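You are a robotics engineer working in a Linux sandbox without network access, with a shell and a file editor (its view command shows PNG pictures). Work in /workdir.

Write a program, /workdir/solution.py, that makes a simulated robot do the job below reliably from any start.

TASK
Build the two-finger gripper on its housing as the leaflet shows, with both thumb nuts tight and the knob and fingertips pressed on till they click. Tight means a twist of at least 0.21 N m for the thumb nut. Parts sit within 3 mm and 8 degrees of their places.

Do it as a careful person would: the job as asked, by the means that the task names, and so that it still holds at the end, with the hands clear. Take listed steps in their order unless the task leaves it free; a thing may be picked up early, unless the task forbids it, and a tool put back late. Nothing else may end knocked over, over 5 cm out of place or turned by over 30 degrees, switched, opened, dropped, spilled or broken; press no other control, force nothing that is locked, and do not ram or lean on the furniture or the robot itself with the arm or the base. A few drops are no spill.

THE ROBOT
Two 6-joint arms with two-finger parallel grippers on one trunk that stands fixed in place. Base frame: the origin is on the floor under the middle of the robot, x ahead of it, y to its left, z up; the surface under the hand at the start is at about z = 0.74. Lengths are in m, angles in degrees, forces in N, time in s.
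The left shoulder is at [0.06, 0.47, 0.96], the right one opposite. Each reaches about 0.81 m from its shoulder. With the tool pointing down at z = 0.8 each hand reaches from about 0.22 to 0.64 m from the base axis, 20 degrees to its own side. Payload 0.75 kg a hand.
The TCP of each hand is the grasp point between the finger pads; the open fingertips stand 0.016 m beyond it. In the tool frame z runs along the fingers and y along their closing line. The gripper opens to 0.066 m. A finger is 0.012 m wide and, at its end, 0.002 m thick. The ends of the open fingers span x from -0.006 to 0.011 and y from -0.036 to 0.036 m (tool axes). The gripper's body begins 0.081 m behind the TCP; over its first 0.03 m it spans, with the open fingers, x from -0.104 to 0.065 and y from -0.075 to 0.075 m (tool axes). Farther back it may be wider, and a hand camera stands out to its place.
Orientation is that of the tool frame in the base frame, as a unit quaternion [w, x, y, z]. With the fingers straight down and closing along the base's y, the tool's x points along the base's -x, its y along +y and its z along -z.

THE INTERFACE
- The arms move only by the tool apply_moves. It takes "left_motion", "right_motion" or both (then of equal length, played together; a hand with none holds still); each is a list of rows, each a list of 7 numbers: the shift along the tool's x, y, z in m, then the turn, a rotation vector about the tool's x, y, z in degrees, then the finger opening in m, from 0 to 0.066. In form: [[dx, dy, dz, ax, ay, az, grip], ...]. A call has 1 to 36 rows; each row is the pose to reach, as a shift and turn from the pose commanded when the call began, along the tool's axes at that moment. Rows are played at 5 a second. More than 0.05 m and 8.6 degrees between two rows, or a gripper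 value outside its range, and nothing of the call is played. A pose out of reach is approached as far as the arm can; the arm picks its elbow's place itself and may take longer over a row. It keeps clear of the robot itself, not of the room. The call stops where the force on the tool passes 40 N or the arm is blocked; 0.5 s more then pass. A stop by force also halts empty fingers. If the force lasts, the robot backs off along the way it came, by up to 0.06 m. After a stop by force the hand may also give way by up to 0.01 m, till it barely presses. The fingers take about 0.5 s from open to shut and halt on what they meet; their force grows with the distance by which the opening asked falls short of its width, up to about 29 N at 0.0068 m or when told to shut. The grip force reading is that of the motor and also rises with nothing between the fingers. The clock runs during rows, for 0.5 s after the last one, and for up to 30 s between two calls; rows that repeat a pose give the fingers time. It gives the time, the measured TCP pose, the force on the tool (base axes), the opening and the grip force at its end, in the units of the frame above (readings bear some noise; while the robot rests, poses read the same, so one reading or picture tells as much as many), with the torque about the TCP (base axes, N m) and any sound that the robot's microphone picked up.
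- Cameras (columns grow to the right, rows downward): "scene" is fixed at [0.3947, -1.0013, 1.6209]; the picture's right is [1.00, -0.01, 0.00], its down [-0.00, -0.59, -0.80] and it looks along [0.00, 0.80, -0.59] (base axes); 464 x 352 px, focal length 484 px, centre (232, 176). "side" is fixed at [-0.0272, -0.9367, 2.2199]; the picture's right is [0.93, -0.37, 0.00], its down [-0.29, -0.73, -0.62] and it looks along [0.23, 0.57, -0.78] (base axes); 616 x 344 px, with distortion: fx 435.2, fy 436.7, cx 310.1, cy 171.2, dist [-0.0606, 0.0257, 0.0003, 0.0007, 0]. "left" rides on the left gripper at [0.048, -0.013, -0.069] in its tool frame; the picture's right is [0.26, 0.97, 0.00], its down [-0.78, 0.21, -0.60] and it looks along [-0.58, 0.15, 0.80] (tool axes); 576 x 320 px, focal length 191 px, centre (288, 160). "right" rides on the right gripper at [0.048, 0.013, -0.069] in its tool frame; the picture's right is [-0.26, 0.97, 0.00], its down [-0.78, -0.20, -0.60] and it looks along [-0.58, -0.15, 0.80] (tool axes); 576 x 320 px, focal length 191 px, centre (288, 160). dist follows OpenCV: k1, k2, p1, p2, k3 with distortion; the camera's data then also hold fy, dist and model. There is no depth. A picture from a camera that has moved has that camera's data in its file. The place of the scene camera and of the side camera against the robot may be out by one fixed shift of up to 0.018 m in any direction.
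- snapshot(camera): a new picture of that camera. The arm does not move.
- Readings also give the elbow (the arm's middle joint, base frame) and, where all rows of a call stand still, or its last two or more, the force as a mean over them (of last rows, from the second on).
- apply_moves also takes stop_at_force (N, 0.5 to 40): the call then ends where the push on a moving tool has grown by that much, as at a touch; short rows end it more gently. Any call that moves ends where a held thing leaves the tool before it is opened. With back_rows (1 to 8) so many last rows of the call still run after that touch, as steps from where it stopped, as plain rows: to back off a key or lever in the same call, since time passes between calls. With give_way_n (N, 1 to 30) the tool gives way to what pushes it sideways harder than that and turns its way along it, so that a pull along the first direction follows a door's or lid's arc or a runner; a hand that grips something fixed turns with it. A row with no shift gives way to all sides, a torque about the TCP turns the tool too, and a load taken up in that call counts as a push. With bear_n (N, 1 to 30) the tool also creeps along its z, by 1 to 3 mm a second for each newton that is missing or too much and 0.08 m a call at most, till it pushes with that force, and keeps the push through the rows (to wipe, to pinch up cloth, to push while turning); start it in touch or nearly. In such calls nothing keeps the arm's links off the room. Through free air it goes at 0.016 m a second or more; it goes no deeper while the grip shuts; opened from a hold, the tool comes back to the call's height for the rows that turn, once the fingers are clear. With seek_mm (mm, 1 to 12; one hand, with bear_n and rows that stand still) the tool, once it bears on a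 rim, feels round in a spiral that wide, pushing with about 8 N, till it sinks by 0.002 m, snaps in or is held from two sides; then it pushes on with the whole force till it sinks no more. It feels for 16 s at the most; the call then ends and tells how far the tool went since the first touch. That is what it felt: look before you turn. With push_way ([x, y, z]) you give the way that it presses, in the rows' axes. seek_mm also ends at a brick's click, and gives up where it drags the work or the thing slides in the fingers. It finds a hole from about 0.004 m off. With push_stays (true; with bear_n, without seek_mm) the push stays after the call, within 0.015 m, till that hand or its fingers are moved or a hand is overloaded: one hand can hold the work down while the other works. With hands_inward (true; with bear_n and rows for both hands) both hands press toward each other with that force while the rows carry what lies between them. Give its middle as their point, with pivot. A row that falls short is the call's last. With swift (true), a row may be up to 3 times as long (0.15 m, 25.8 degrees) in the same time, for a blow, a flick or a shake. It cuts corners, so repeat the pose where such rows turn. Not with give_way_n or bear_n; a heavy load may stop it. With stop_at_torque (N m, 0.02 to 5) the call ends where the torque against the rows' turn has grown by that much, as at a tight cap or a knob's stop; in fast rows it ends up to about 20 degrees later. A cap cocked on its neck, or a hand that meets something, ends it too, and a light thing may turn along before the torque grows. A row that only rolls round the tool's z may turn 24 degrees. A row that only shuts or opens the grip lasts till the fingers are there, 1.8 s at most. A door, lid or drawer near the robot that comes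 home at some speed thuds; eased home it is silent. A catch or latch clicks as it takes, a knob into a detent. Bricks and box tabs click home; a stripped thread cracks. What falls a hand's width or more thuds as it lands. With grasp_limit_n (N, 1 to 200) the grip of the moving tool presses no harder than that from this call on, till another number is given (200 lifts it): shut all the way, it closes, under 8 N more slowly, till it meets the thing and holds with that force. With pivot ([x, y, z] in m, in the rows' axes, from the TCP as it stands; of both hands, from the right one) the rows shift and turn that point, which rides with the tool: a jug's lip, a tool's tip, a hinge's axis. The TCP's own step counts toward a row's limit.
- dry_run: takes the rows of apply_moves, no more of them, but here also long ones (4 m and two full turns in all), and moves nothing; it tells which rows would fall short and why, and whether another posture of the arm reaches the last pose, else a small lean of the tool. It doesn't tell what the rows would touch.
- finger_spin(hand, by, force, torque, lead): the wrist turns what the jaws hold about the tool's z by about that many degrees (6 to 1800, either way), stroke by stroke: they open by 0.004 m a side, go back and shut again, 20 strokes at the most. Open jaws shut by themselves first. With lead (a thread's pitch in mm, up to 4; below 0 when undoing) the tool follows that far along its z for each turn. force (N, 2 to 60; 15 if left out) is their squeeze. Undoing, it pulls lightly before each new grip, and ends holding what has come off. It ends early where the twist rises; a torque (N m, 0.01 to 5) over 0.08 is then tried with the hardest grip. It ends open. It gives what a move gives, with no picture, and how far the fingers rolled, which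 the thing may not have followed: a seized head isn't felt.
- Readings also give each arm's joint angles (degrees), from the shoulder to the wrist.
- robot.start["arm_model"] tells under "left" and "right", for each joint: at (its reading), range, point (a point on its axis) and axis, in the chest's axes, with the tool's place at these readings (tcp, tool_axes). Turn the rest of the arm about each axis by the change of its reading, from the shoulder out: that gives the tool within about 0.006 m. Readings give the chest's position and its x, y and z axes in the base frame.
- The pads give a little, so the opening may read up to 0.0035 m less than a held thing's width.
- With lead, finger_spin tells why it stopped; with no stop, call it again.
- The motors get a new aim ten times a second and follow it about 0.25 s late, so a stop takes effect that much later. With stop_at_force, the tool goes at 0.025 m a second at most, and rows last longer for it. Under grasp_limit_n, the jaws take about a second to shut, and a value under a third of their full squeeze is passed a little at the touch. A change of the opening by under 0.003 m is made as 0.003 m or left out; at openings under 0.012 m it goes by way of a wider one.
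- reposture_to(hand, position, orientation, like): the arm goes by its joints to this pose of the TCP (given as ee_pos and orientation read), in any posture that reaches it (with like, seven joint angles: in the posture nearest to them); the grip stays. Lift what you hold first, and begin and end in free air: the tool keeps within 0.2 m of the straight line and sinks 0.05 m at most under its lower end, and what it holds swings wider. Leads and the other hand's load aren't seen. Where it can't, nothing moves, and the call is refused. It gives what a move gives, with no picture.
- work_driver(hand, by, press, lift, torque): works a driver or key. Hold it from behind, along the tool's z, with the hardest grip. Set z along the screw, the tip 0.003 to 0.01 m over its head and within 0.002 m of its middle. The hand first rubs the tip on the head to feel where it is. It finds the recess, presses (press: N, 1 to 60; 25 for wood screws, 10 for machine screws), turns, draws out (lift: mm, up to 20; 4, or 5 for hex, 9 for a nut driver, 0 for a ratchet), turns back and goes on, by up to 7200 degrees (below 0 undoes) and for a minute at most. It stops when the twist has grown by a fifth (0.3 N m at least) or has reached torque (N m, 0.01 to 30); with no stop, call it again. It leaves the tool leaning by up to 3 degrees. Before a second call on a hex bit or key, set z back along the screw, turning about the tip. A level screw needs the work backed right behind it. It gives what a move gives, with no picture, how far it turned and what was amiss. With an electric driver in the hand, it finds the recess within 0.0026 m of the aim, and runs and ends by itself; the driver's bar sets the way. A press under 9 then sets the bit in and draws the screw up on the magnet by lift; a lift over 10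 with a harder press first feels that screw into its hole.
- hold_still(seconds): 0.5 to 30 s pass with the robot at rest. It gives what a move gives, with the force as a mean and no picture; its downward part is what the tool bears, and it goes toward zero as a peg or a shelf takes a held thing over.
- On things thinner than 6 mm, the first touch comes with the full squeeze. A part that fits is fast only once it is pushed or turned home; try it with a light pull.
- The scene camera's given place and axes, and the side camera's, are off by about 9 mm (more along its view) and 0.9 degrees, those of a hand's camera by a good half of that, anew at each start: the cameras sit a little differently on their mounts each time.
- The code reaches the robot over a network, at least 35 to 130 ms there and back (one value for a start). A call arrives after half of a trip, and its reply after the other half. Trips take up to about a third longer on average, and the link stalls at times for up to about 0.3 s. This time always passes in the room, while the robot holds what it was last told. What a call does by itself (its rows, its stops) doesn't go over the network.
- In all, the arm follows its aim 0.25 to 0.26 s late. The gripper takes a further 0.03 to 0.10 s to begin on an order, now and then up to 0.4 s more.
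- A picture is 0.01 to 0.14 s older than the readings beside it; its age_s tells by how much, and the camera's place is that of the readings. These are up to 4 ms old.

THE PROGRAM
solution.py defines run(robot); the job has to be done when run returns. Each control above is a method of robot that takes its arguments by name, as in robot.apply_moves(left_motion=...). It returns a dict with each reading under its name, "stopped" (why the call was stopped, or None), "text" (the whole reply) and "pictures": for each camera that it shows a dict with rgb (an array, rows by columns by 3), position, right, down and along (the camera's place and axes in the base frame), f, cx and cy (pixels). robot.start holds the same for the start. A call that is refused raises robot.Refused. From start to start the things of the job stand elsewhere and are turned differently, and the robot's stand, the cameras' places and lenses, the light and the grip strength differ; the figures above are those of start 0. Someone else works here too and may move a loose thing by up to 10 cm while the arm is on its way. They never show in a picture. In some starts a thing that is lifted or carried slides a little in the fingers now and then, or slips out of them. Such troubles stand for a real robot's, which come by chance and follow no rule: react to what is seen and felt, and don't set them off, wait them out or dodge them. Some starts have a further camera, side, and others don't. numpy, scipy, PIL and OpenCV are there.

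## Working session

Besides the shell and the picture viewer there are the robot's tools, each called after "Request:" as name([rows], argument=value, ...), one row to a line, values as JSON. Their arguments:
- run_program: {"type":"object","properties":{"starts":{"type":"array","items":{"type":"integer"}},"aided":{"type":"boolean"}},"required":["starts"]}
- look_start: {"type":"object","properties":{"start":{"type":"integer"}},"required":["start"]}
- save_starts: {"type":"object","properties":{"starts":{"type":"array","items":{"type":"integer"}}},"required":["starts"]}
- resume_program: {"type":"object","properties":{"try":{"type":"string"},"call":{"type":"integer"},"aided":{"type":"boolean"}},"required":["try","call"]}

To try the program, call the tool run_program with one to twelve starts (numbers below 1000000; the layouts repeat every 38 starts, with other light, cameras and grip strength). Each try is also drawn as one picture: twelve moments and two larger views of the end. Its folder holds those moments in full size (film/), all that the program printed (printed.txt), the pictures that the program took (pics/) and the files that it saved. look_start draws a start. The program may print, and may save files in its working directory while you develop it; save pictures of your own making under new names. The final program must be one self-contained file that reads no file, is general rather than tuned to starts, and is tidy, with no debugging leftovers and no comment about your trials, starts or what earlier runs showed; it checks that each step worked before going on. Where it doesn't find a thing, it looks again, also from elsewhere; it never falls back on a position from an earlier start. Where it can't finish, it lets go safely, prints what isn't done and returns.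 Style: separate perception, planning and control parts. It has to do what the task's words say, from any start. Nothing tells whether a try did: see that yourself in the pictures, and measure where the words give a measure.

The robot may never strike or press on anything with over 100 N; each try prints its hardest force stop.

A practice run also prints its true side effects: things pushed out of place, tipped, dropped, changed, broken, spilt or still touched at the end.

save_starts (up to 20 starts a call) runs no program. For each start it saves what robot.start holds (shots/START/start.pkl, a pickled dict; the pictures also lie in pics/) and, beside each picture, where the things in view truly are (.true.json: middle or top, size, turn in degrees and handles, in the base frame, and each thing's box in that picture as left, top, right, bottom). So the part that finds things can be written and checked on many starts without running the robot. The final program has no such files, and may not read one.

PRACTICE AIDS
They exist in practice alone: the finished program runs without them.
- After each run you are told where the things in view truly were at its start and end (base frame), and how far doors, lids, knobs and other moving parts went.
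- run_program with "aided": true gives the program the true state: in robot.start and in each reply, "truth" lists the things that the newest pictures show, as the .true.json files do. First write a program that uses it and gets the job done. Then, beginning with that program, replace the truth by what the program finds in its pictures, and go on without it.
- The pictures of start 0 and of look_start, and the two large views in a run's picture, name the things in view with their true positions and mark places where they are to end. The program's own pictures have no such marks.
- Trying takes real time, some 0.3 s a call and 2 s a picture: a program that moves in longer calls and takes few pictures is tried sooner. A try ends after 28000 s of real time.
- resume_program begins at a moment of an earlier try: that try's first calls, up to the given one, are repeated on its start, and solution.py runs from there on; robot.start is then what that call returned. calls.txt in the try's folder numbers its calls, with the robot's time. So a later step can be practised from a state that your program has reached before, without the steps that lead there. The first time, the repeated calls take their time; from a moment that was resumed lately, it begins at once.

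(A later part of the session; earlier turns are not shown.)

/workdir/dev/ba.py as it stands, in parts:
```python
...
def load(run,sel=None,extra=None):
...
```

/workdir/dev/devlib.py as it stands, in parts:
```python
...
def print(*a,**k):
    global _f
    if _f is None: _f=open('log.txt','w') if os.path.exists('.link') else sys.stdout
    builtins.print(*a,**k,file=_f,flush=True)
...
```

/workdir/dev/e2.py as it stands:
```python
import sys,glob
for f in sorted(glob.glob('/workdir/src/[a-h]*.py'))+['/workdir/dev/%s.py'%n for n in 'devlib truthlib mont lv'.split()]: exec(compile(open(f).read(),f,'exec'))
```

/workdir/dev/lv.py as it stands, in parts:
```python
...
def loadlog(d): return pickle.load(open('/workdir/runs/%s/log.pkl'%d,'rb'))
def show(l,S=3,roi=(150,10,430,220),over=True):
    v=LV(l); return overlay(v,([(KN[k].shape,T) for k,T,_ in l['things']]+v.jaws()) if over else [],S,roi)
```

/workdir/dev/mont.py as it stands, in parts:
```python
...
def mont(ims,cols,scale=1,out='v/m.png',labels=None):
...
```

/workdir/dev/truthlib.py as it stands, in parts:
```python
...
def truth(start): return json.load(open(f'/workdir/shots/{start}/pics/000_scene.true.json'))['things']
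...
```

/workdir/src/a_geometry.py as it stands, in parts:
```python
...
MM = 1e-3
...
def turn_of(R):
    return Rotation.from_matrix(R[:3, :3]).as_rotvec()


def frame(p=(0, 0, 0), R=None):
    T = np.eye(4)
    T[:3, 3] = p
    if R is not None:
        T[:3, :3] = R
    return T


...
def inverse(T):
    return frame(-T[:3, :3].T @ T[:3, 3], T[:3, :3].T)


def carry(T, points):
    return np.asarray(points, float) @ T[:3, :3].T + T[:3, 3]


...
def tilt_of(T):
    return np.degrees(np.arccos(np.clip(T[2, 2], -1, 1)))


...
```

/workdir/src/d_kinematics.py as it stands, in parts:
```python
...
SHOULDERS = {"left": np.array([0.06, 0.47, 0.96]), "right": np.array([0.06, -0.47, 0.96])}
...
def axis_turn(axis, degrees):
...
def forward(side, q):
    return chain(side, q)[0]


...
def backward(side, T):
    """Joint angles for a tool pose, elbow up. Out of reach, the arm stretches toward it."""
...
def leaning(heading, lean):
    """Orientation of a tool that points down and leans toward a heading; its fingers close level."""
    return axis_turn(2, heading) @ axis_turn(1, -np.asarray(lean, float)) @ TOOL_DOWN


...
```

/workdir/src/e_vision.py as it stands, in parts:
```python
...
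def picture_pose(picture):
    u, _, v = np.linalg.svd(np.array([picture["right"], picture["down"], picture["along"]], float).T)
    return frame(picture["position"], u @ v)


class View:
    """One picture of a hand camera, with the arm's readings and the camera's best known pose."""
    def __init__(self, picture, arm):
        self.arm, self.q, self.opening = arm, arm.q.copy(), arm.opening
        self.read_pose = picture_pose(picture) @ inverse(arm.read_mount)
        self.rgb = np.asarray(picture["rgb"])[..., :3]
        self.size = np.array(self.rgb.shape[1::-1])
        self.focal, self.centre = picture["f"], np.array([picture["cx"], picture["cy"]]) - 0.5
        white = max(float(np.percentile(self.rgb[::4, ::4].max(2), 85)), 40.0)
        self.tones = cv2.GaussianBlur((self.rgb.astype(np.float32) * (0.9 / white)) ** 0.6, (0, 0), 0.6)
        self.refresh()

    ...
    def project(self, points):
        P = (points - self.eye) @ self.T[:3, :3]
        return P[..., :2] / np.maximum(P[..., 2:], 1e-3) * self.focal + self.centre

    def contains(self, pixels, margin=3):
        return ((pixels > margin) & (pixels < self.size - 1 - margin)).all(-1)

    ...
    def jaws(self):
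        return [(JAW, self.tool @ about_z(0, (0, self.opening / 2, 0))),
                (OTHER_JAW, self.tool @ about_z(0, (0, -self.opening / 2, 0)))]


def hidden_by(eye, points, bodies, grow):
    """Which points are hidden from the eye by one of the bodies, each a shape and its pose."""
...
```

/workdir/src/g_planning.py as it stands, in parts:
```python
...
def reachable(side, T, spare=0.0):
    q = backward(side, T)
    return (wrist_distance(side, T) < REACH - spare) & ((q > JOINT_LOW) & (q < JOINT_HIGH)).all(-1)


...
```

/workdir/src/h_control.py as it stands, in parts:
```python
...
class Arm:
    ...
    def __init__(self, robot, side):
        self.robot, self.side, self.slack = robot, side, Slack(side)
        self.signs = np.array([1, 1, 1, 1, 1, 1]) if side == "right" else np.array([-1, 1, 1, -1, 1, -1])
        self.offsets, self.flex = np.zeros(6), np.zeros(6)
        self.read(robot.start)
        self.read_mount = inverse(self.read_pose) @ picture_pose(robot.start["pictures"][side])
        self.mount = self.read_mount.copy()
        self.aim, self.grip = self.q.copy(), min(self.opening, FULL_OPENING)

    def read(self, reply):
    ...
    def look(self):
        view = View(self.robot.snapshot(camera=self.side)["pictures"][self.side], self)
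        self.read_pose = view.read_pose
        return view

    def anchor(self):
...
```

```bash
cd /workdir; ls runs | tail -1; grep -v '^  see' runs/023*/log.txt | cut -c1-420 | sed 's/; the commanded pose is now the measured one//'
```

```text
023_start15
come 293 0 z 96.91 [-0.65  0.15 -0.6   0.27 -0.01  0.1 ] 0.0263 24.9 [ 0.08 -0.1  -0.01] housing [395.54  38.26] -90.18002091146774
stroke 293 -3 False h 107.4 [ 1.02  0.74 -0.15] [2.3 3.6 0.6] [-0.2  -0.06 -0.12] 0.0263 stopped in row 25 (right hand): the torque grew by the amount asked 9.9s
  open 0.0 h 107.9 
come 143 0 z 96.63 [-1.16  1.39  1.38  0.7  -0.58  0.07] 0.0266 24.9 [ 0.04 -0.13  0.  ] housing [395.56  38.26] -90.19624121626128
  slow 2:1.1 M0.13 e1.8 F16 | 3:2.6 M0.12 e1.6 F2 | 4:3.8 M0.16 e1.6 F10 | 6:5.6 M0.13 e1.6 F1 | 8:7.0 M0.18 e1.5 F7 | 9:8.5 M0.22 e1.5 F6 | 10:9.8 M0.17 e1.4 F7 | 12:11.1 M0.21 e1.4 F6 | 14:12.5 M0.22 e1.3 F3 | 15:14.3 M0.25 e1.2 F2 | 16:15.6 M0.25 e1.2 F14 | 18:16.8 M0.25 e1.1 F13
  open -0.01 h 125.0 
come 143 0 z 96.40 [-1.81  1.08  0.6   0.43 -0.29  0.02] 0.027 24.8 [-0.19  0.16  0.02] housing [395.58  38.25] -90.19654559251967
  slow 2:0.5 M-0.22 e2.0 F16 | 3:2.0 M-0.19 e1.8 F3 | 4:3.3 M-0.22 e2.0 F10 | 6:5.1 M-0.19 e2.1 F3 | 8:6.7 M-0.14 e2.1 F6 | 9:8.3 M-0.15 e2.2 F7 | 10:9.9 M-0.14 e2.3 F8 | 12:11.4 M-0.10 e2.2 F6 | 14:12.7 M-0.20 e2.3 F3 | 15:14.1 M-0.14 e2.4 F5
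stroke 158 238 True h -122.7 [-4.54  1.07  0.25] [13.  16.8 -1.5] [-0.22  0.27 -0.08] 0.0263  2.9s
  open 0.02 h -122.2 
come 183 29 z 96.73 [-1.96 -0.89  0.72  0.09 -0.36  0.07] 0.0266 24.5 [-0.11  0.06 -0.04] housing [395.55  38.39] -90.25686676245581
stroke 183 103 True h 103.6 [-1.63 -0.33  0.97] [-1.5 -7.3 -1.3] [0.33 0.   0.27] 0.0266  3.3s
  open 0.14 h 103.1 
come 183 29 z 96.64 [-1.39  0.68  0.26  0.24 -0.08 -0.36] 0.0266 24.9 [-0.14  0.16  0.11] housing [395.54  38.41] -90.28184537603265
stroke 183 103 False h 173.2 [-1.29  1.74 -0.01] [-2.  -0.9  0.3] [ 0.19 -0.16 -0.19] 0.027 stopped in row 3 (right hand): the torque grew by the amount asked 1.6s
  open 0.03 h 173.9 
come 151 29 z 96.62 [-1.72  0.06 -2.71 -0.22 -0.   -0.26] 0.0263 25.2 [-0.15  0.01  0.05] housing [395.45  38.41] -90.4011923476915
  slow 2:1.0 M0.36 e2.0 F2 | 4:2.6 M0.35 e2.0 F2 | 6:4.7 M0.19 e2.0 F5 | 8:6.7 M0.44 e2.0 F2 | 10:8.6 M0.44 e2.0 F4 | 12:10.2 M0.54 e2.0 F2 | 14:12.7 M0.44 e2.0 F4 | 16:15.1 M0.38 e1.9 F7 | 18:16.9 M0.37 e1.7 F8 | 20:18.9 M0.37 e1.9 F9
  open -0.06 h 132.0 
come 143 0 z 96.24 [-1.62  1.17  0.1   0.7  -0.61  0.13] 0.0263 25.0 [-0.2  -0.05  0.  ] housing [395.39  38.33] -90.44211056869759
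  slow 2:0.3 M-0.27 e2.0 F13 | 3:1.5 M-0.36 e2.1 F14 | 4:2.9 M-0.36 e2.1 F9 | 6:4.0 M-0.46 e2.2 F11 | 8:5.5 M-0.44 e2.3 F14 | 9:7.2 M-0.44 e2.4 F13 | 10:8.7 M-0.38 e2.5 F6 | 12:10.1 M-0.40 e2.6 F6 | 14:11.9 M-0.28 e2.5 F10 | 15:13.3 M-0.34 e2.6 F16
stroke 158 198 True h -162.7 [-3.49  2.3   0.09] [ 9.5  8.4 -0.4] [-0.3   0.15 -0.01] 0.0263  1.8s
  open -0.02 h -161.7 
come 183 29 z 96.45 [-2.04  0.16 -0.02  0.1  -0.05  0.26] 0.0266 24.7 [-0.16  0.12  0.14] housing [395.38  38.34] -90.48760666477146
stroke 183 103 True h 106.0 [-0.    0.47  0.13] [-3.4 -9.3 -1.7] [0.18 0.   0.42] 0.0266  6.3s
  open -0.08 h 104.6 
come 143 0 z 96.26 [-1.2   1.59  0.24  0.9  -0.46  0.16] 0.0263 25.4 [ 0.14 -0.11  0.06] housing [395.34  38.27] -90.51668910329947
  slow 2:0.6 M-0.23 e2.0 F11 | 3:1.4 M-0.26 e1.9 F3 | 4:2.6 M-0.37 e2.0 F9 | 6:4.1 M-0.40 e2.1 F9 | 8:5.6 M-0.43 e2.2 F5 | 9:7.3 M-0.41 e2.3 F4 | 10:8.6 M-0.38 e2.3 F9 | 12:10.0 M-0.31 e2.4 F6 | 14:12.2 M-0.31 e2.5 F10 | 15:13.8 M-0.27 e2.6 F9
stroke 158 198 True h -162.8 [-3.35  2.34  0.1 ] [ 9.7 10.1 -0.8] [-0.18  0.08 -0.04] 0.0263  1.7s
  open 0.04 h -162.1 
come 183 0 z 96.05 [-1.82  1.85  2.52  0.68 -0.23  0.05] 0.0263 25.2 [ 0.01 -0.1   0.03] housing [395.11  38.21] -90.54219230709214
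stroke 183 103 False h 119.9 [4.88 2.85 1.59] [-1.3  0.   2.6] [ 0.07 -0.17 -0.1 ] 0.0259 stopped in row 22 (right hand): the torque grew by the amount asked 7.9s
  open -0.06 h 120.2 
come 143 0 z 96.00 [-1.42  0.92  0.62  0.56 -0.27  0.12] 0.0266 24.9 [0.36 0.06 0.04] housing [395.07  38.18] -90.56722007092745
  slow 2:1.0 M-0.10 e1.8 F14 | 3:2.2 M-0.14 e1.8 F9 | 4:3.7 M-0.15 e1.8 F5 | 6:4.6 M-0.21 e1.9 F12 | 8:6.2 M-0.33 e2.0 F13 | 9:7.5 M-0.32 e2.1 F13 | 10:8.9 M-0.37 e2.1 F8 | 12:10.7 M-0.25 e2.1 F2 | 14:12.2 M-0.23 e2.1 F9 | 15:13.8 M-0.30 e2.2 F9
  open -0.02 h 158.1 
```

```bash
cd /workdir && grep '^  see' runs/023*/log.txt | cut -c1-170; grep '^  see [sn][tu]' runs/021*/log.txt | head -7 | cut -c1-170; cat > /tmp/a.py <<'E'
exec(open('dev/e2.py').read())
L=loadlog('021_start15'); M=loadlog('023_start15')
mont([show(L[i],4,(190,60,410,220),True) for i in (31,32)]+[show(M[i],4,(190,30,410,190),True) for i in (4,5)],2)
D=pickle.load(open('runs/023_start15/slack.pkl','rb'))
for d in D:
    if d['n']in(5,6) and (d['grip']>0 or d['g']>.02 and len(d['aims'])==2): print(d['n'],d['t'],len(d['aims']),d['q'].round(2),(d['aims'][-1]-d['q']).round(2),d['F'],d['g'],d['x'][[0,6]])
E
python3 /tmp/a.py
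```

```text
  see cal [ 12.25 -11.56  -3.49   0.66   2.31   0.94] 0 0.86 1 0.85 housi 0.64 rack  0.75 cover 0.75 rack 0.58 washe 0.66 rack 0.64 knob 0.78 thumb 0.71 washe 0.67
  see cal [-2.    1.71 -0.18 -0.08  0.08 -0.28] 0 0.72 1 0.86 housi 0.47 cover 0.68 guide 0.85 rack 0.66 washe 0.72 rack 0.68 knob 0.76 thumb 0.74 thumb 0.75 washe 0.71
  see cal [ 1.83 -1.65  0.38 -0.4  -0.27 -0.02] 0 0.86 1 0.84 housi 0.54 rack  0.83 cover 0.76 rack 0.69 washe 0.66 rack 0.65 washe 0.78 knob 0.77 thumb 0.67
  see nut [-3.54 -0.27 -1.15 -0.16  0.18 -0.02] 0 0.86 1 0.82 housi 0.64 rack  0.78 cover 0.67 rack 0.69 washe 0.70 finge 0.69 rack 0.71 washe 0.69 knob 0.71 thumb 0.71 f
  see nut [ 2.49  0.42  0.05  0.25 -0.56  0.08] 0 0.83 1 0.85 housi 0.75 rack  0.78 cover 0.73 rack 0.63 washe 0.64 knob 0.75 thumb 0.63 washe 0.71
  see nut [ 0.3   0.13  0.01  0.   -0.01  0.06] 0 0.82 1 0.85 housi 0.74 rack  0.80 cover 0.71 rack 0.62 washe 0.65 knob 0.73 thumb 0.61 washe 0.69
  see nut [-1.34  0.77 -0.04  0.    0.67  0.05] 0 0.78 1 0.85 housi 0.66 rack  0.74 cover 0.69 guide 0.82 rack 0.32 washe 0.62 rack 0.68 washe 0.78 knob 0.77 thumb 0.72 t
  see nut [ 0.27 -0.07  0.14  0.01  0.01 -0.02] 0 0.80 1 0.86 housi 0.64 rack  0.75 cover 0.69 guide 0.84 rack 0.29 washe 0.63 rack 0.68 washe 0.80 knob 0.76 thumb 0.71 t
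  see nut [ 0.28 -0.26  0.71  0.15 -0.06 -0.  ] 0 0.80 1 0.84 housi 0.58 rack  0.72 cover 0.66 guide 0.85 rack 0.69 washe 0.72 knob 0.78 thumb 0.57 thumb 0.75 washe 0.66
  see nut [ 1.15  0.27 -0.77 -0.02 -0.5   0.19] 0 0.77 1 0.85 housi 0.71 rack  0.73 cover 0.66 rack 0.61 rack 0.66 washe 0.73 knob 0.71 thumb 0.60 washe 0.69
  see nut [-1.09  0.1   0.01  0.06  0.61 -0.15] 0 0.78 1 0.86 housi 0.64 rack  0.76 cover 0.70 guide 0.85 rack 0.41 washe 0.63 rack 0.62 washe 0.79 knob 0.76 thumb 0.71 t
  see nut [ 1.08  0.16 -0.33  0.05 -0.47  0.25] 0 0.77 1 0.86 housi 0.72 rack  0.78 cover 0.67 rack 0.61 rack 0.66 washe 0.70 knob 0.71 thumb 0.60 washe 0.70
  see nut [-0.96  0.48 -0.39  0.1   0.28 -0.09] 0 0.84 1 0.85 housi 0.68 rack  0.79 cover 0.67 rack 0.66 washe 0.60 rack 0.69 washe 0.77 knob 0.72 thumb 0.60 finge 0.76 t
  see nut [ 0.49 -0.27  0.22 -0.14 -0.25  0.09] 0 0.82 1 0.85 housi 0.71 rack  0.80 cover 0.68 rack 0.65 washe 0.73 knob 0.76 thumb 0.61 washe 0.69
  see nut [ 1.73 -1.19 -0.28  0.08 -0.04 -0.14] 0 0.86 1 0.81 housi 0.68 rack  0.78 cover 0.71 guide 0.84 rack 0.71 washe 0.77 finge 0.68 rack 0.72 washe 0.53 knob 0.72 t
  see stroke [ 0.17 -0.43 -0.08  0.07  0.07 -0.  ] 0 0.86 1 0.82 housi 0.67 rack  0.78 cover 0.69 rack 0.72 washe 0.73 finge 0.69 rack 0.72 washe 0.65 knob 0.73 thumb 0.6
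  see stroke [-0.16 -0.03  0.33 -0.02  0.04 -0.  ] 0 0.86 1 0.85 housi 0.66 rack  0.78 cover 0.71 rack 0.74 washe 0.72 finge 0.69 rack 0.71 washe 0.57 knob 0.72 thumb 0.6
  see stroke [-0.05  0.1  -0.25  0.    0.01  0.01] 0 0.86 1 0.85 housi 0.66 rack  0.77 cover 0.71 rack 0.74 washe 0.73 finge 0.71 rack 0.71 washe 0.62 knob 0.74 thumb 0.6
  see stroke [ 0.02 -0.05 -0.11 -0.02  0.01  0.01] 0 0.86 1 0.84 housi 0.66 rack  0.77 cover 0.70 rack 0.72 washe 0.67 finge 0.68 rack 0.70 washe 0.58 knob 0.73 thumb 0.6
  see stroke [ 0.12 -0.05  0.1  -0.   -0.02  0.  ] 0 0.86 1 0.85 housi 0.66 rack  0.77 cover 0.72 rack 0.72 washe 0.73 finge 0.69 rack 0.71 washe 0.55 knob 0.73 thumb 0.6
  see stroke [ 0.15  0.33  0.15  0.07 -0.04  0.06] 0 0.86 1 0.85 housi 0.67 rack  0.77 cover 0.71 guide 0.84 rack 0.73 washe 0.70 finge 0.69 rack 0.72 washe 0.50 knob 0.7
5 774.4 4 [54.   49.83 49.52 -2.1  81.11  1.8 ] [-0.19 -0.84  0.49  0.17 -0.76 -0.22] [-1.9 -3.6  1.1] 0.0422 [-0.   -0.01]
5 775.2 1 [54.18 49.83 48.51 -2.11 82.35  1.8 ] [ 0.15 -0.84 -0.37 -0.21 -0.12  0.21] [ -7.7 -10.3  -1.2] 0.0422 [ 0.01 -0.01]
5 776.1 1 [54.24 49.85 48.61 -2.39 82.13  1.9 ] [ 0.01 -3.09  0.63 -0.   -0.46  0.17] [ 9.3 11.7  0. ] 0.0422 [ 0.01 -0.01]
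5 776.9 1 [54.24 49.71 49.21 -2.29 81.95  1.9 ] [-0.01 -3.13  0.43  0.1  -0.26  0.17] [10.  11.6  0.6] 0.0422 [ 0.01 -0.01]
5 778.2 2 [54.04 49.71 49.23 -2.29 82.02  1.9 ] [ 0.19 -3.13  0.41  0.1  -0.33  0.17] [ 3.2  2.8 -2.4] 0.0266 [ 0.01 -0.01]
5 789.7 2 [54.26 48.28 51.23 -2.31 80.24 20.  ] [ 0.03 -2.66 -0.65  0.13  0.02  0.16] [ 4.7  6.8 -0.9] 0.0451 [ 0.01 -0.01]
5 791.2 4 [54.25 47.42 48.11 -2.32 84.26 19.9 ] [ 0.   -3.09 -0.42  0.04 -0.07  0.08] [ 0.  -1.1 -4.6] 0.0451 [ 0.01 -0.01]
5 793.7 5 [54.19 47.88 47.1  -2.3  84.81  2.1 ] [ 0.04 -0.81  1.24 -0.09 -1.01 -0.03] [1.7 3.2 3.1] 0.0422 [ 0.01 -0.01]
6 795.5 4 [53.96 49.03 50.51 -2.31 80.25  2.  ] [-0.16 -0.19 -0.26  0.39 -0.01 -0.36] [1.2 2.1 3.9] 0.0422 [ 0.01 -0.01]
6 796.4 1 [54.1  49.06 50.54 -2.3  80.46  2.2 ] [ 0.27 -0.5  -0.6   0.2   0.49 -0.01] [-2.1 -4.4 -0.7] 0.0422 [ 0.02 -0.01]
6 797.2 1 [54.12 49.08 50.52 -2.19 80.84  2.  ] [ 0.34 -0.46 -0.85 -0.08  0.56  0.25] [-3.3 -4.6  0.3] 0.0422 [-0.01 -0.01]
6 798.1 1 [54.27 49.08 50.51 -2.41 81.42  2.  ] [ 0.22 -0.34 -1.05  0.06  0.11 -0.02] [-6.  -9.4 -1.4] 0.0422 [-0.03 -0.  ]
6 798.9 1 [54.29 49.3  49.87 -2.3  81.47  2.  ] [ 0.   -0.61 -0.33  0.09 -0.67  0.22] [-6.  -8.1  0.5] 0.0422 [-0.02 -0.01]
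6 800.2 2 [54.07 49.33 49.84 -2.41 81.37  2.  ] [ 0.23 -0.64 -0.3   0.2  -0.57  0.22] [-0.4 -1.4  5.9] 0.027 [-0.02 -0.01]
6 812.8 2 [ 54.32  47.52  53.19  -2.29  79.04 -92.8 ] [ 0.29 -2.76  0.02  0.01  0.06  0.05] [ 4.8  6.5 -0.9] 0.0451 [-0.02 -0.01]
6 814.2 4 [ 54.32  46.41  50.54  -2.29  82.94 -92.8 ] [ 0.02 -2.9  -0.67  0.05  0.03  0.  ] [-1.1 -1.5 -4.6] 0.0451 [-0.02 -0.01]
6 817.3 8 [ 46.83  31.51  82.    25.7   49.3  -60.7 ] [-0.05 -0.06 -0.47 -0.03 -0.03  0.22] [2.2 2.2 2.2] 0.0422 [-0.02 -0.01]
```

View /workdir/v/m.png

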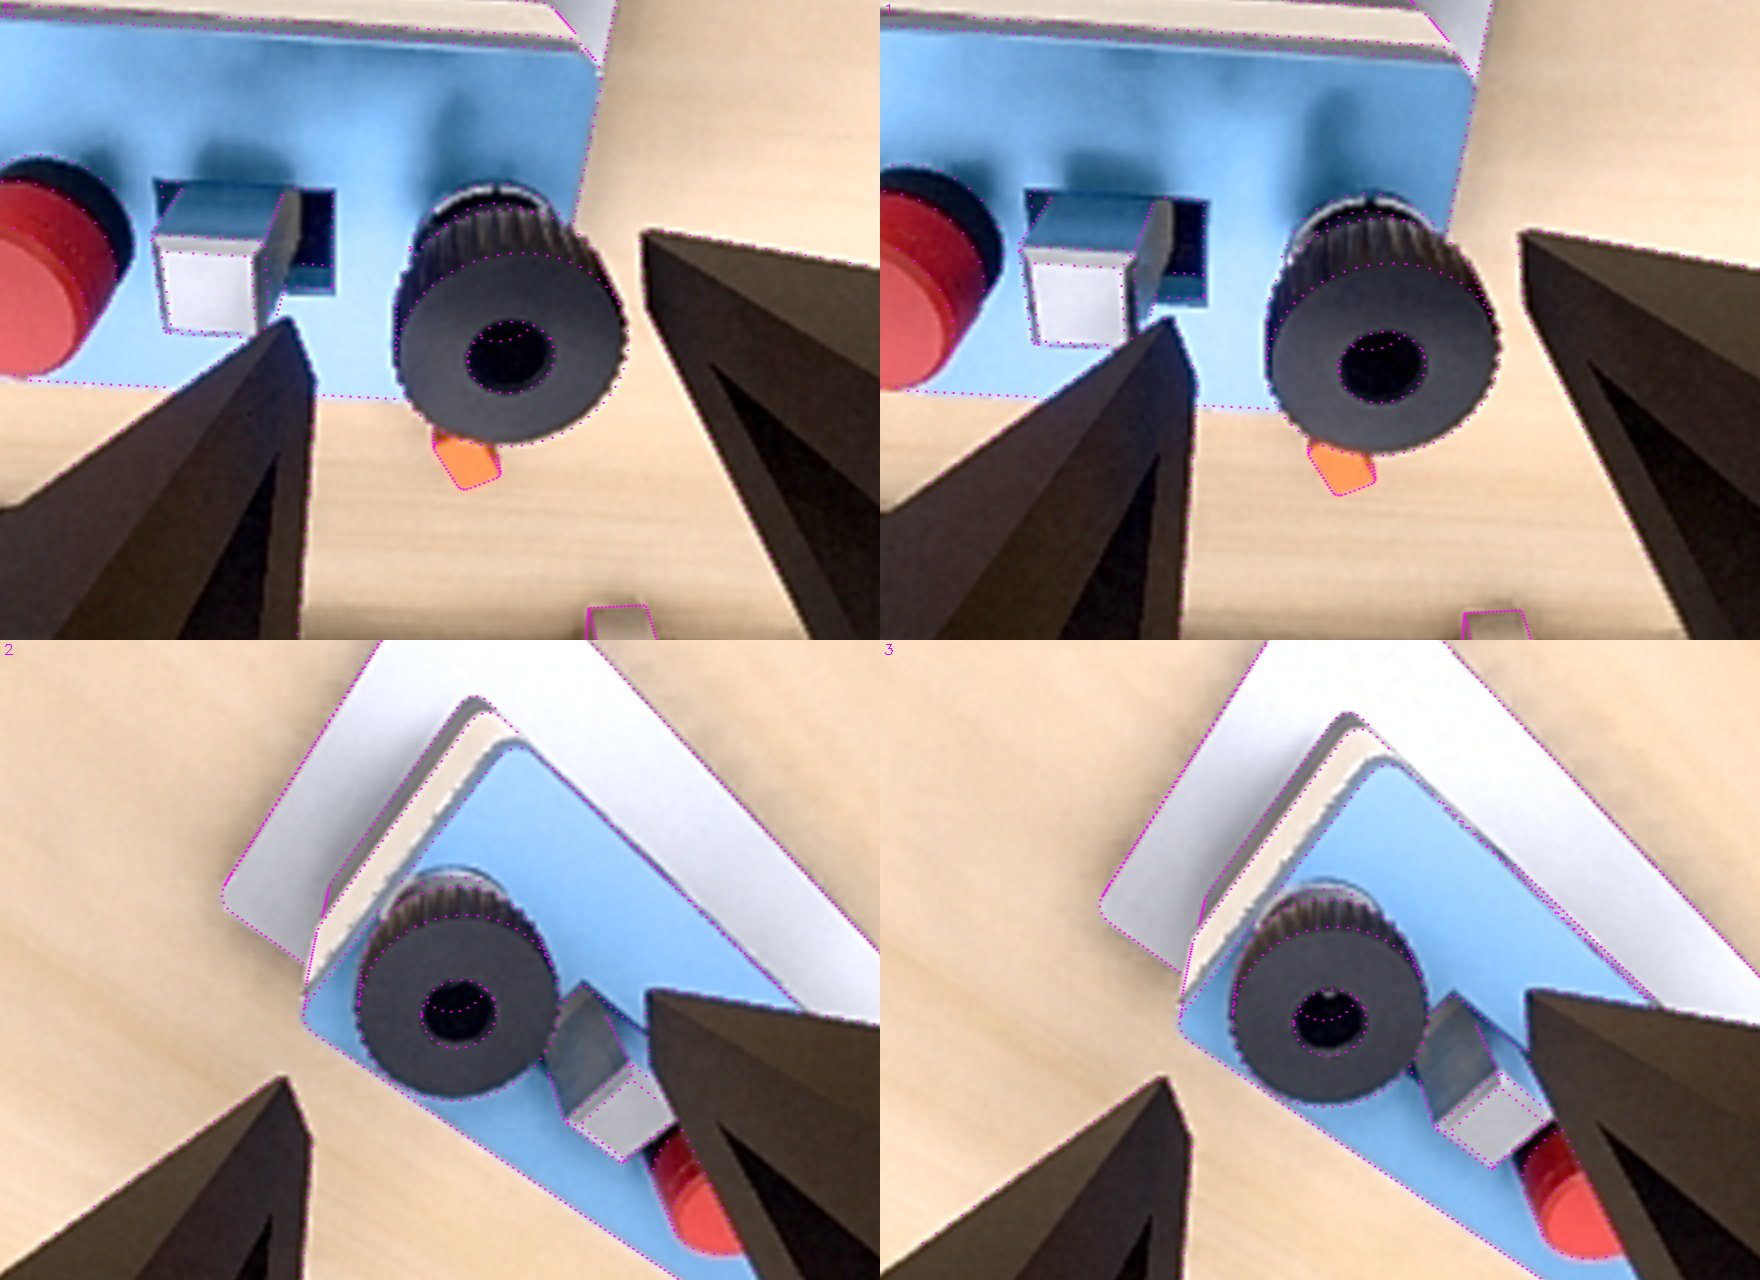

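```bash
cd /workdir && cat > /tmp/a.py <<'E'
exec(open('dev/e2.py').read())
for d,idx in(('021_start15',(27,30,31,32)),('023_start15',(3,4,5,6,9))):
  L=loadlog(d)
  for i in idx:
    l=L[i]; H=[T for k,T,_ in l['things'] if k=='housing'][0]; N=[T for k,T,_ in l['things'] if k=='thumb nut' and T[2,3]>.8][0]
    print(i,l['q'].round(2),'nut in H',(inverse(H)@N)[:3,3]*1e3,'in tool',carry(inverse(l['tool'])@N,[0,0,.018])*1e3,'tiltH %.2f'%tilt_of(H),'mount',(inverse(l['tool'])@l['T'])[:3,3]*1e3,'g',l['g'], 'off',(backward('right',l['tool'])-l['q']))
D=pickle.load(open('runs/021_start15/slack.pkl','rb'))
for d in D:
    if d['n'] in(29,30,31,32): print(d['n'],len(d['aims']),d['q'].round(2),(d['aims'][-1]-d['q']).round(2),d['g'])
E
python3 /tmp/a.py
```

```text
27 [  53.8    47.22   51.54   -2.1    80.18 -151.3 ] nut in H [ 62.98  -0.01 102.23] in tool [-0.99 -0.26 15.67] tiltH 0.06 mount [ 49.87   3.57 -63.87] g 0.0414 off [-0.9  -0.14 -0.05  2.25  0.87 -1.8 ]
30 [  54.23   47.56   51.47   -2.49   79.79 -142.8 ] nut in H [62.99 -0.01 99.42] in tool [-0.75  2.85 15.62] tiltH 0.06 mount [ 49.89   3.58 -63.82] g 0.0414 off [-0.9  -0.04 -0.24  2.22  1.   -1.78]
31 [  54.28   47.47   51.54   -2.41   79.45 -142.9 ] nut in H [62.98  0.   98.26] in tool [-0.82  3.92 17.12] tiltH 0.06 mount [ 49.9    3.58 -63.83] g 0.0411 off [-0.9  -0.02 -0.23  2.24  1.11 -1.83]
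32 [  54.27   47.57   51.74   -2.61   79.36 -143.  ] nut in H [62.97  0.02 97.4 ] in tool [-1.23  2.66 16.15] tiltH 0.06 mount [ 49.91   3.59 -63.81] g 0.0407 off [-0.95 -0.04 -0.24  2.27  1.03 -1.89]
3 [  54.47   45.84   50.88   -2.61   83.01 -147.7 ] nut in H [63.08  0.11 96.91] in tool [ 5.41  0.8  37.49] tiltH 0.06 mount [ 49.95   2.7  -63.99] g 0.0425 off [-1.14 -0.41  0.54  2.74  0.36 -1.77]
4 [54.14 47.83 47.51 -2.59 83.95  2.2 ] nut in H [63.09  0.12 96.63] in tool [ 4.36  0.11 36.27] tiltH 0.06 mount [ 49.93   2.73 -63.98] g 0.0422 off [-0.92 -0.86  1.3   2.08 -0.39 -1.51]
5 [54.19 47.88 47.1  -2.3  84.81  2.1 ] nut in H [63.1   0.13 96.4 ] in tool [ 2.4  -1.4  38.26] tiltH 0.06 mount [ 49.91   2.75 -64.  ] g 0.0422 off [-0.93 -0.88  1.33  2.08 -0.37 -1.58]
6 [ 46.83  31.51  82.    25.7   49.3  -60.7 ] nut in H [63.09  0.16 96.73] in tool [14.46 -5.93 33.55] tiltH 0.06 mount [ 49.92   2.69 -63.93] g 0.0422 off [-1.05 -0.53  0.74  2.53  0.02 -1.76]
9 [54.56 48.06 48.32 -2.52 84.04  2.4 ] nut in H [63.11  0.16 96.24] in tool [ 0.36 -3.63 30.86] tiltH 0.07 mount [ 49.91   2.54 -63.94] g 0.0418 off [-0.89 -0.8   1.08  1.95 -0.28 -1.47]
29 1 [  54.31   47.6    51.83   -3.2    79.88 -148.1 ] [ 0.2  -0.3  -0.51 -0.18  0.09 -0.11] 0.0407
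29 1 [  54.52   47.65   52.06   -3.09   79.39 -149.6 ] [ 0.14 -0.55 -0.83  0.28  0.3  -0.29] 0.0407
29 1 [  54.52   47.64   52.07   -3.09   79.41 -150.1 ] [-0.26 -0.54 -1.34  0.41  0.51 -0.4 ] 0.0407
29 2 [  54.24   47.64   52.04   -3.09   79.47 -150.2 ] [ 0.02 -0.54 -1.3   0.41  0.45 -0.3 ] 0.0263
29 20 [54.12 47.85 51.72 -2.69 79.95  8.8 ] [ 0.24 -0.7  -0.55  0.32 -0.08  0.47] 0.0263
29 20 [ 54.07  47.8   51.87  -2.51  79.72 160.9 ] [ 0.2  -2.96 -0.67  0.13  0.15  0.38] 0.0263
29 2 [ 54.09  47.63  51.86  -2.5   79.8  161.1 ] [ 0.17 -2.79 -0.66  0.12  0.07  0.18] 0.0411
29 21 [  54.27   47.44   51.05   -2.31   80.08 -142.8 ] [-0.01 -2.59 -0.13  0.07 -0.06 -0.28] 0.0411
30 1 [  54.4    47.98   51.06   -3.2    80.37 -148.  ] [ 0.11 -0.66  0.31 -0.13 -0.28 -0.23] 0.0411
30 1 [  54.48   48.08   51.35   -2.81   80.17 -149.9 ] [ 0.17 -0.78 -0.15  0.    0.03 -0.06] 0.0411
30 1 [  54.38   48.11   50.94   -2.71   80.49 -150.6 ] [-0.21 -0.81 -0.84  0.22  0.09 -0.13] 0.0411
30 2 [  54.13   48.15   50.84   -2.79   80.66 -150.6 ] [ 0.04 -0.86 -0.73  0.3  -0.08 -0.13] 0.0266
30 20 [54.14 47.93 51.35 -2.69 80.48  8.7 ] [ 0.1  -3.07  0.    0.28 -0.76  0.59] 0.0266
30 19 [ 54.11  47.82  51.61  -2.6   79.86 161.  ] [ 0.13 -2.96 -0.26  0.19 -0.13  0.29] 0.0263
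30 2 [ 54.2   47.78  51.51  -2.6   79.92 161.2 ] [ 0.05 -2.93 -0.17  0.2  -0.2   0.09] 0.0414
30 21 [  54.23   47.56   51.47   -2.49   79.79 -142.8 ] [ 0.02 -2.71 -0.12  0.09 -0.15 -0.27] 0.0414
31 1 [  54.31   47.58   52.13   -3.29   79.54 -148.  ] [ 0.18 -0.3  -0.42 -0.08  0.21 -0.22] 0.0414
31 1 [  54.36   47.57   52.24   -2.71   79.45 -149.7 ] [ 0.28 -0.42 -0.71 -0.07 -0.15 -0.22] 0.0414
31 1 [  54.5    47.67   52.13   -2.8    79.44 -150.3 ] [-0.1  -0.56 -0.47  0.1  -0.23 -0.33] 0.0414
31 2 [  54.26   47.72   52.03   -3.01   79.67 -150.5 ] [ 0.13 -0.61 -0.37  0.31 -0.46 -0.13] 0.027
31 20 [54.13 48.13 51.35 -2.69 80.08  8.9 ] [ 0.13 -1.2  -0.09  0.28 -0.57  0.38] 0.027
31 19 [ 54.07  48.08  51.54  -2.61  80.15 160.6 ] [ 0.19 -3.16 -0.13  0.2  -0.62  0.68] 0.027
31 2 [ 54.1   47.88  51.53  -2.5   79.94 161.2 ] [ 0.16 -2.96 -0.12  0.09 -0.41  0.08] 0.0411
31 21 [  54.28   47.47   51.54   -2.41   79.45 -142.9 ] [-0.02 -2.55 -0.12  0.14  0.08 -0.18] 0.0411
32 1 [  54.29   47.73   51.88   -3.2    79.42 -148.  ] [ 0.19 -0.4  -0.08 -0.15  0.05 -0.25] 0.0411
32 1 [  54.6    48.04   51.84   -3.1    79.57 -149.5 ] [ 0.06 -0.69 -0.04  0.28 -0.09 -0.41] 0.0411
32 2 [  54.31   48.02   51.91   -3.1    79.76 -149.8 ] [ 0.36 -0.67 -0.11  0.28 -0.27 -0.11] 0.0266
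32 21 [54.05 47.94 52.08 -2.42 79.41  8.8 ] [ 0.06 -2.99 -0.24  0.03 -0.05  0.47] 0.0266
32 19 [ 54.11  47.94  52.15  -2.6   79.68 160.8 ] [ 0.15 -3.   -0.63  0.25 -0.25  0.47] 0.0266
32 2 [ 54.11  47.96  51.53  -2.4   79.75 160.9 ] [ 0.15 -3.01 -0.01  0.05 -0.33  0.37] 0.0407
32 21 [  54.27   47.57   51.74   -2.61   79.36 -143.  ] [-0.01 -2.62 -0.21  0.22  0.01 -0.09] 0.0407
```

```bash
cd /workdir && cat > /tmp/a.py <<'E'
exec(open('dev/e2.py').read())
for d,idx in(('020_start15',range(0,130,9)),('021_start15',(27,30,31,32)),('023_start15',(3,4,5,6,9))):
  L=loadlog(d)
  for i in idx:
    l=L[i]; E=inverse(forward(l['side'],l['q']))@l['read']
    print(d[:3],i,l['side'],l['tag'],'q6 %.0f'%l['q'][5],E[:3,3]*1e3,np.degrees(turn_of(E)),'mount',(inverse(l['tool'])@l['T'])[:3,3]*1e3)
E
python3 /tmp/a.py
```

```text
020 0 right cal q6 0 [-0.95  1.26  0.23] [ 0.01  0.01 -0.07] mount [ 50.08   3.24 -63.77]
020 9 left over q6 41 [-1.08 -0.29  0.13] [-0.07  0.   -0.1 ] mount [ 52.61 -14.8  -68.17]
020 18 left down q6 -101 [-0.21  0.72  0.03] [ 0.06  0.14 -0.08] mount [ 52.85 -14.47 -68.2 ]
020 27 left hover q6 2 [-0.46 -0.14 -0.01] [-0.01  0.02 -0.15] mount [ 52.93 -14.37 -68.36]
020 36 left lifted q6 -7 [-1.22 -0.63 -1.15] [ 0.01 -0.08 -0.03] mount [ 52.92 -14.34 -68.34]
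020 45 left entry q6 38 [-1.05 -0.52  0.02] [-0.06  0.01 -0.13] mount [ 52.93 -14.33 -68.28]
020 54 left left q6 12 [-0.86 -0.58 -0.27] [ 0.02 -0.01 -0.1 ] mount [ 52.92 -14.35 -68.31]
020 63 left near q6 24 [-1.07 -0.37  0.05] [-0.07 -0.04 -0.11] mount [ 52.92 -14.35 -68.31]
020 72 left over q6 38 [-0.89 -0.51  0.04] [-0.   -0.02 -0.09] mount [ 52.88 -14.32 -68.27]
020 81 left down q6 -107 [-0.71  0.68  0.12] [ 0.04  0.09 -0.08] mount [ 52.89 -14.27 -68.27]
020 90 right hover q6 -69 [-2.89  0.4   0.53] [-0.03  0.1  -0.06] mount [ 50.09   3.11 -64.14]
020 99 left lifted q6 100 [-1.47  0.34  0.04] [-0.12  0.05 -0.15] mount [ 52.91 -14.27 -68.28]
020 108 right entry q6 -6 [-1.05  0.94  0.63] [ 0.03  0.   -0.07] mount [ 50.08   3.15 -64.13]
020 117 right entry q6 1 [-1.37  1.31 -0.2 ] [-0.05  0.02 -0.11] mount [ 50.19   3.2  -63.98]
020 126 right down q6 145 [-1.57 -2.1   0.16] [-0.12 -0.03 -0.03] mount [ 50.24   3.34 -63.98]
021 27 right stroke q6 -151 [-1.58 -2.53  0.29] [-0.15 -0.04 -0.02] mount [ 49.87   3.57 -63.87]
021 30 right stroke q6 -143 [-1.45 -2.3   0.25] [-0.18  0.04  0.01] mount [ 49.89   3.58 -63.82]
021 31 right stroke q6 -143 [-1.95 -2.22  0.57] [-0.22 -0.1  -0.04] mount [ 49.9    3.58 -63.83]
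021 32 right stroke q6 -143 [-1.75 -1.76  0.48] [-0.19 -0.12  0.02] mount [ 49.91   3.59 -63.81]
023 3 right nut q6 -148 [ 0.06 -0.27 -0.64] [ 0.18  0.01 -0.06] mount [ 49.95   2.7  -63.99]
023 4 right nut q6 2 [ 2.17  2.04 -0.47] [ 0.23  0.02 -0.  ] mount [ 49.93   2.73 -63.98]
023 5 right nut q6 2 [ 2.64  2.03 -0.49] [0.22 0.08 0.01] mount [ 49.91   2.75 -64.  ]
023 6 right nut q6 -61 [ 1.31  1.87 -0.49] [ 0.28  0.04 -0.04] mount [ 49.92   2.69 -63.93]
023 9 right nut q6 2 [ 2.42  2.15 -0.62] [ 0.23 -0.01 -0.06] mount [ 49.91   2.54 -63.94]
```

```bash
cd /workdir && cat runs/020_start15/pics/$(ls runs/020_start15/pics | grep json | head -1); echo; cat > /tmp/a.py <<'E'
exec(open('dev/e2.py').read())
L=loadlog('020_start15')
for side in('left','right'):
    X=[l for l in L if l['side']==side]; F=np.array([forward(side,l['q']) for l in X]); R=np.array([l['read'] for l in X]); d=(R[:,:3,3]-F[:,:3,3])*1e3
    W=axis_turn(2,np.array([l['q'][0] for l in X]))
    for name,B in(('tool',[F[:,:3,:3]]),('tool+base',[F[:,:3,:3],np.tile(np.eye(3),(len(X),1,1))]),('tool+waist',[F[:,:3,:3],W])):
        A=np.concatenate(B,2).reshape(-1,3*len(B)); c=np.linalg.lstsq(A,d.ravel(),rcond=None)[0]; r=(d.ravel()-A@c).reshape(-1,3)
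        print(side,name,c,'res',r.std(0),'mad',1.48*np.median(abs(r),0))
    A=np.concatenate([F[:,:3,:3],np.tile(np.eye(3),(len(X),1,1))],2).reshape(-1,6); c=np.linalg.lstsq(A,d.ravel(),rcond=None)[0]; r=(d.ravel()-A@c).reshape(-1,3)
    for t in sorted({l['tag'] for l in X}):
        m=[l['tag']==t for l in X]; print('   ',t,r[m].mean(0),r[m].std(0))
E
python3 /tmp/a.py
```

```text
{"position": [0.2673, 0.1483, 1.1099], "right": [-0.2551, 0.9669, 0.009], "down": [0.7795, 0.2002, 0.5936], "along": [0.5721, 0.1585, -0.8048], "f": 191.3, "cx": 288.0, "cy": 160.0, "age_s": 0.018}
left tool [-0.72 -0.11 -0.02] res [0.31 0.29 0.32] mad [0.58 0.34 0.18]
left tool+base [-0.81  0.26 -0.05 -0.65 -0.3   0.02] res [0.18 0.2  0.32] mad [0.16 0.18 0.17]
left tool+waist [-0.82  0.28  0.1  -0.22 -0.65  0.17] res [0.21 0.26 0.32] mad [0.17 0.25 0.17]
    cal [ 0.06 -0.05 -0.06] [0.07 0.12 0.01]
    down [0.01 0.07 0.07] [0.17 0.13 0.16]
    entry [ 0.07 -0.03 -0.2 ] [0.19 0.23 0.29]
    hover [ 0.1   0.09 -0.02] [0.14 0.22 0.1 ]
    left [-0.09  0.   -0.12] [0.17 0.28 0.32]
    lifted [ 0.03 -0.02  0.42] [0.15 0.17 0.46]
    near [-0.08 -0.07 -0.16] [0.17 0.13 0.18]
    over [-0.07 -0.03  0.03] [0.17 0.15 0.18]
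right tool [-1.21  0.11  0.16] res [0.51 0.47 0.32] mad [1.61 0.47 0.25]
right tool+base [-1.59 -0.52  0.12 -1.63  0.31 -0.11] res [0.17 0.18 0.3 ] mad [0.13 0.18 0.21]
right tool+waist [-1.55 -0.57  0.35 -0.77  1.45  0.12] res [0.23 0.34 0.3 ] mad [0.15 0.32 0.22]
    cal [-0.03  0.08  0.01] [0.12 0.13 0.11]
    down [-0.01 -0.01 -0.04] [0.08 0.15 0.07]
    entry [ 0.02  0.03 -0.18] [0.13 0.25 0.5 ]
    hover [-0.02 -0.03 -0.13] [0.22 0.11 0.43]
    left [0.13 0.05 0.05] [0.13 0.06 0.15]
    lifted [ 0.06 -0.11  0.31] [0.08 0.23 0.09]
    near [-0.11  0.02 -0.01] [0.17 0.07 0.2 ]
    over [-0.04  0.02 -0.08] [0.27 0.19 0.13]
    spun [0.01 0.01 0.08] [0.13 0.2  0.09]
```

```bash
cd /workdir && python3 - <<'E'
s=open('src/e_vision.py').read()
s=s.replace("""        self.arm, self.q, self.opening = arm, arm.q.copy(), arm.opening
        self.read_pose = picture_pose(picture) @ inverse(arm.read_mount)
""","""        self.arm, self.q, self.opening, self.read_pose = arm, arm.q.copy(), arm.opening, arm.read_pose
""")
open('src/e_vision.py','w').write(s)
s=open('src/h_control.py').read()
s=s.replace("""        self.read_mount = inverse(self.read_pose) @ picture_pose(robot.start["pictures"][side])
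        self.mount = self.read_mount.copy()
""","""        self.mount = inverse(self.read_pose) @ picture_pose(robot.start["pictures"][side])
""")
s=s.replace("""        view = View(self.robot.snapshot(camera=self.side)["pictures"][self.side], self)
        self.read_pose = view.read_pose
        return view
""","""        return View(self.robot.snapshot(camera=self.side)["pictures"][self.side], self)
""")
open('src/h_control.py','w').write(s)
E
cat > dev/t22.py <<'E'
exec(open('dev/e2.py').read())
P=np.array([t['centre'][:2] for s in range(28) for t in truth(s)]); print(P.min(0),P.max(0))
G=np.array([(x,y,.755) for x in np.arange(.19,.72,.02) for y in np.arange(-.56,.57,.02)])
near=np.minimum(*[np.linalg.norm(G[:,:2]-S[:2],axis=1) for S in SHOULDERS.values()]); G=G[(near<.72)&((G[:,0]<.62)|(abs(G[:,1])>.2))]
def cam(side):
    s=1 if side=='right' else -1
    u,_,v=np.linalg.svd(np.array([[-.26*s,.97,0],[-.78,-.2*s,-.6],[-.58,-.15*s,.8]]).T); return frame([.048,.013*s,-.069],u@v)
class V(View):
    def __init__(s,side,T): s.tool=T; s.T=T@cam(side); s.eye=s.T[:3,3]; s.focal=191.3; s.centre=np.array([287.5,159.5]); s.size=np.array([576,320]); s.opening=.066
def cover(x,y,h,lean,z=.90):
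    out=[]
    for side,s in(('left',1),('right',-1)):
        T=frame([x,s*y,z],leaning(s*h,lean))
        if not reachable(side,T,.015) or abs(backward(side,T)[3])>60: return None
        v=V(side,T); d=np.linalg.norm(G-v.eye,axis=1); ok=v.contains(v.project(G),15)&~hidden_by(v.eye,G,v.jaws(),4*MM)&((G-v.eye)@v.T[:3,2]>0)
        out.append(ok*np.clip((.38-d)/.1,0,1))
    return sum(out)
C={(x,y,h,l):cover(x,y,h,l) for x in(.24,.30,.36,.42,.48) for y in(-.04,.04,.12,.2,.28,.36,.44) for h in(-90,-45,0,45) for l in(0,-15)}; C={k:v for k,v in C.items() if v is not None}
f=lambda c:(np.minimum(c,3)**.5).sum()-5*(c<1.2).sum()
ch=[]
for n in range(7):
    ch.append(max(C,key=lambda k:f(sum(C[j] for j in ch)+C[k])))
    for _ in range(2):
        for i in range(len(ch)): r=sum(C[j] for j in ch)-C[ch[i]]; ch[i]=max(C,key=lambda k:f(r+C[k]))
    c=sum(C[j] for j in ch); print(n+1,(c<.5).mean().round(3),(c<1.2).mean().round(3),(c<2).mean().round(3),sorted(ch))
E
python3 dev/t22.py
```

```text
[ 0.2  -0.48] [0.69 0.56]
1 0.828 0.91 0.958 [(0.3, 0.04, -90, -15)]
2 0.671 0.731 0.826 [(0.36, 0.2, -45, -15), (0.36, 0.2, -45, -15)]
3 0.531 0.638 0.759 [(0.3, 0.04, -90, -15), (0.42, 0.28, -45, -15), (0.42, 0.28, -45, -15)]
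4 0.396 0.5 0.694 [(0.36, 0.12, -90, -15), (0.42, 0.44, -90, -15), (0.42, 0.44, -90, -15), (0.48, 0.12, 45, -15)]
5 0.305 0.407 0.625 [(0.24, 0.12, -90, -15), (0.42, 0.44, -90, -15), (0.42, 0.44, -90, -15), (0.48, 0.12, -45, 0), (0.48, 0.12, 45, -15)]
6 0.253 0.334 0.574 [(0.24, 0.12, -90, -15), (0.42, 0.12, 45, -15), (0.42, 0.44, -90, -15), (0.42, 0.44, -90, -15), (0.48, 0.12, -45, 0), (0.48, 0.28, -90, 0)]
7 0.099 0.235 0.588 [(0.24, 0.12, -90, -15), (0.24, 0.44, -90, -15), (0.3, 0.12, 0, -15), (0.3, 0.36, 0, -15), (0.42, 0.44, 0, -15), (0.48, 0.12, -45, 0), (0.48, 0.36, -45, 0)]
```

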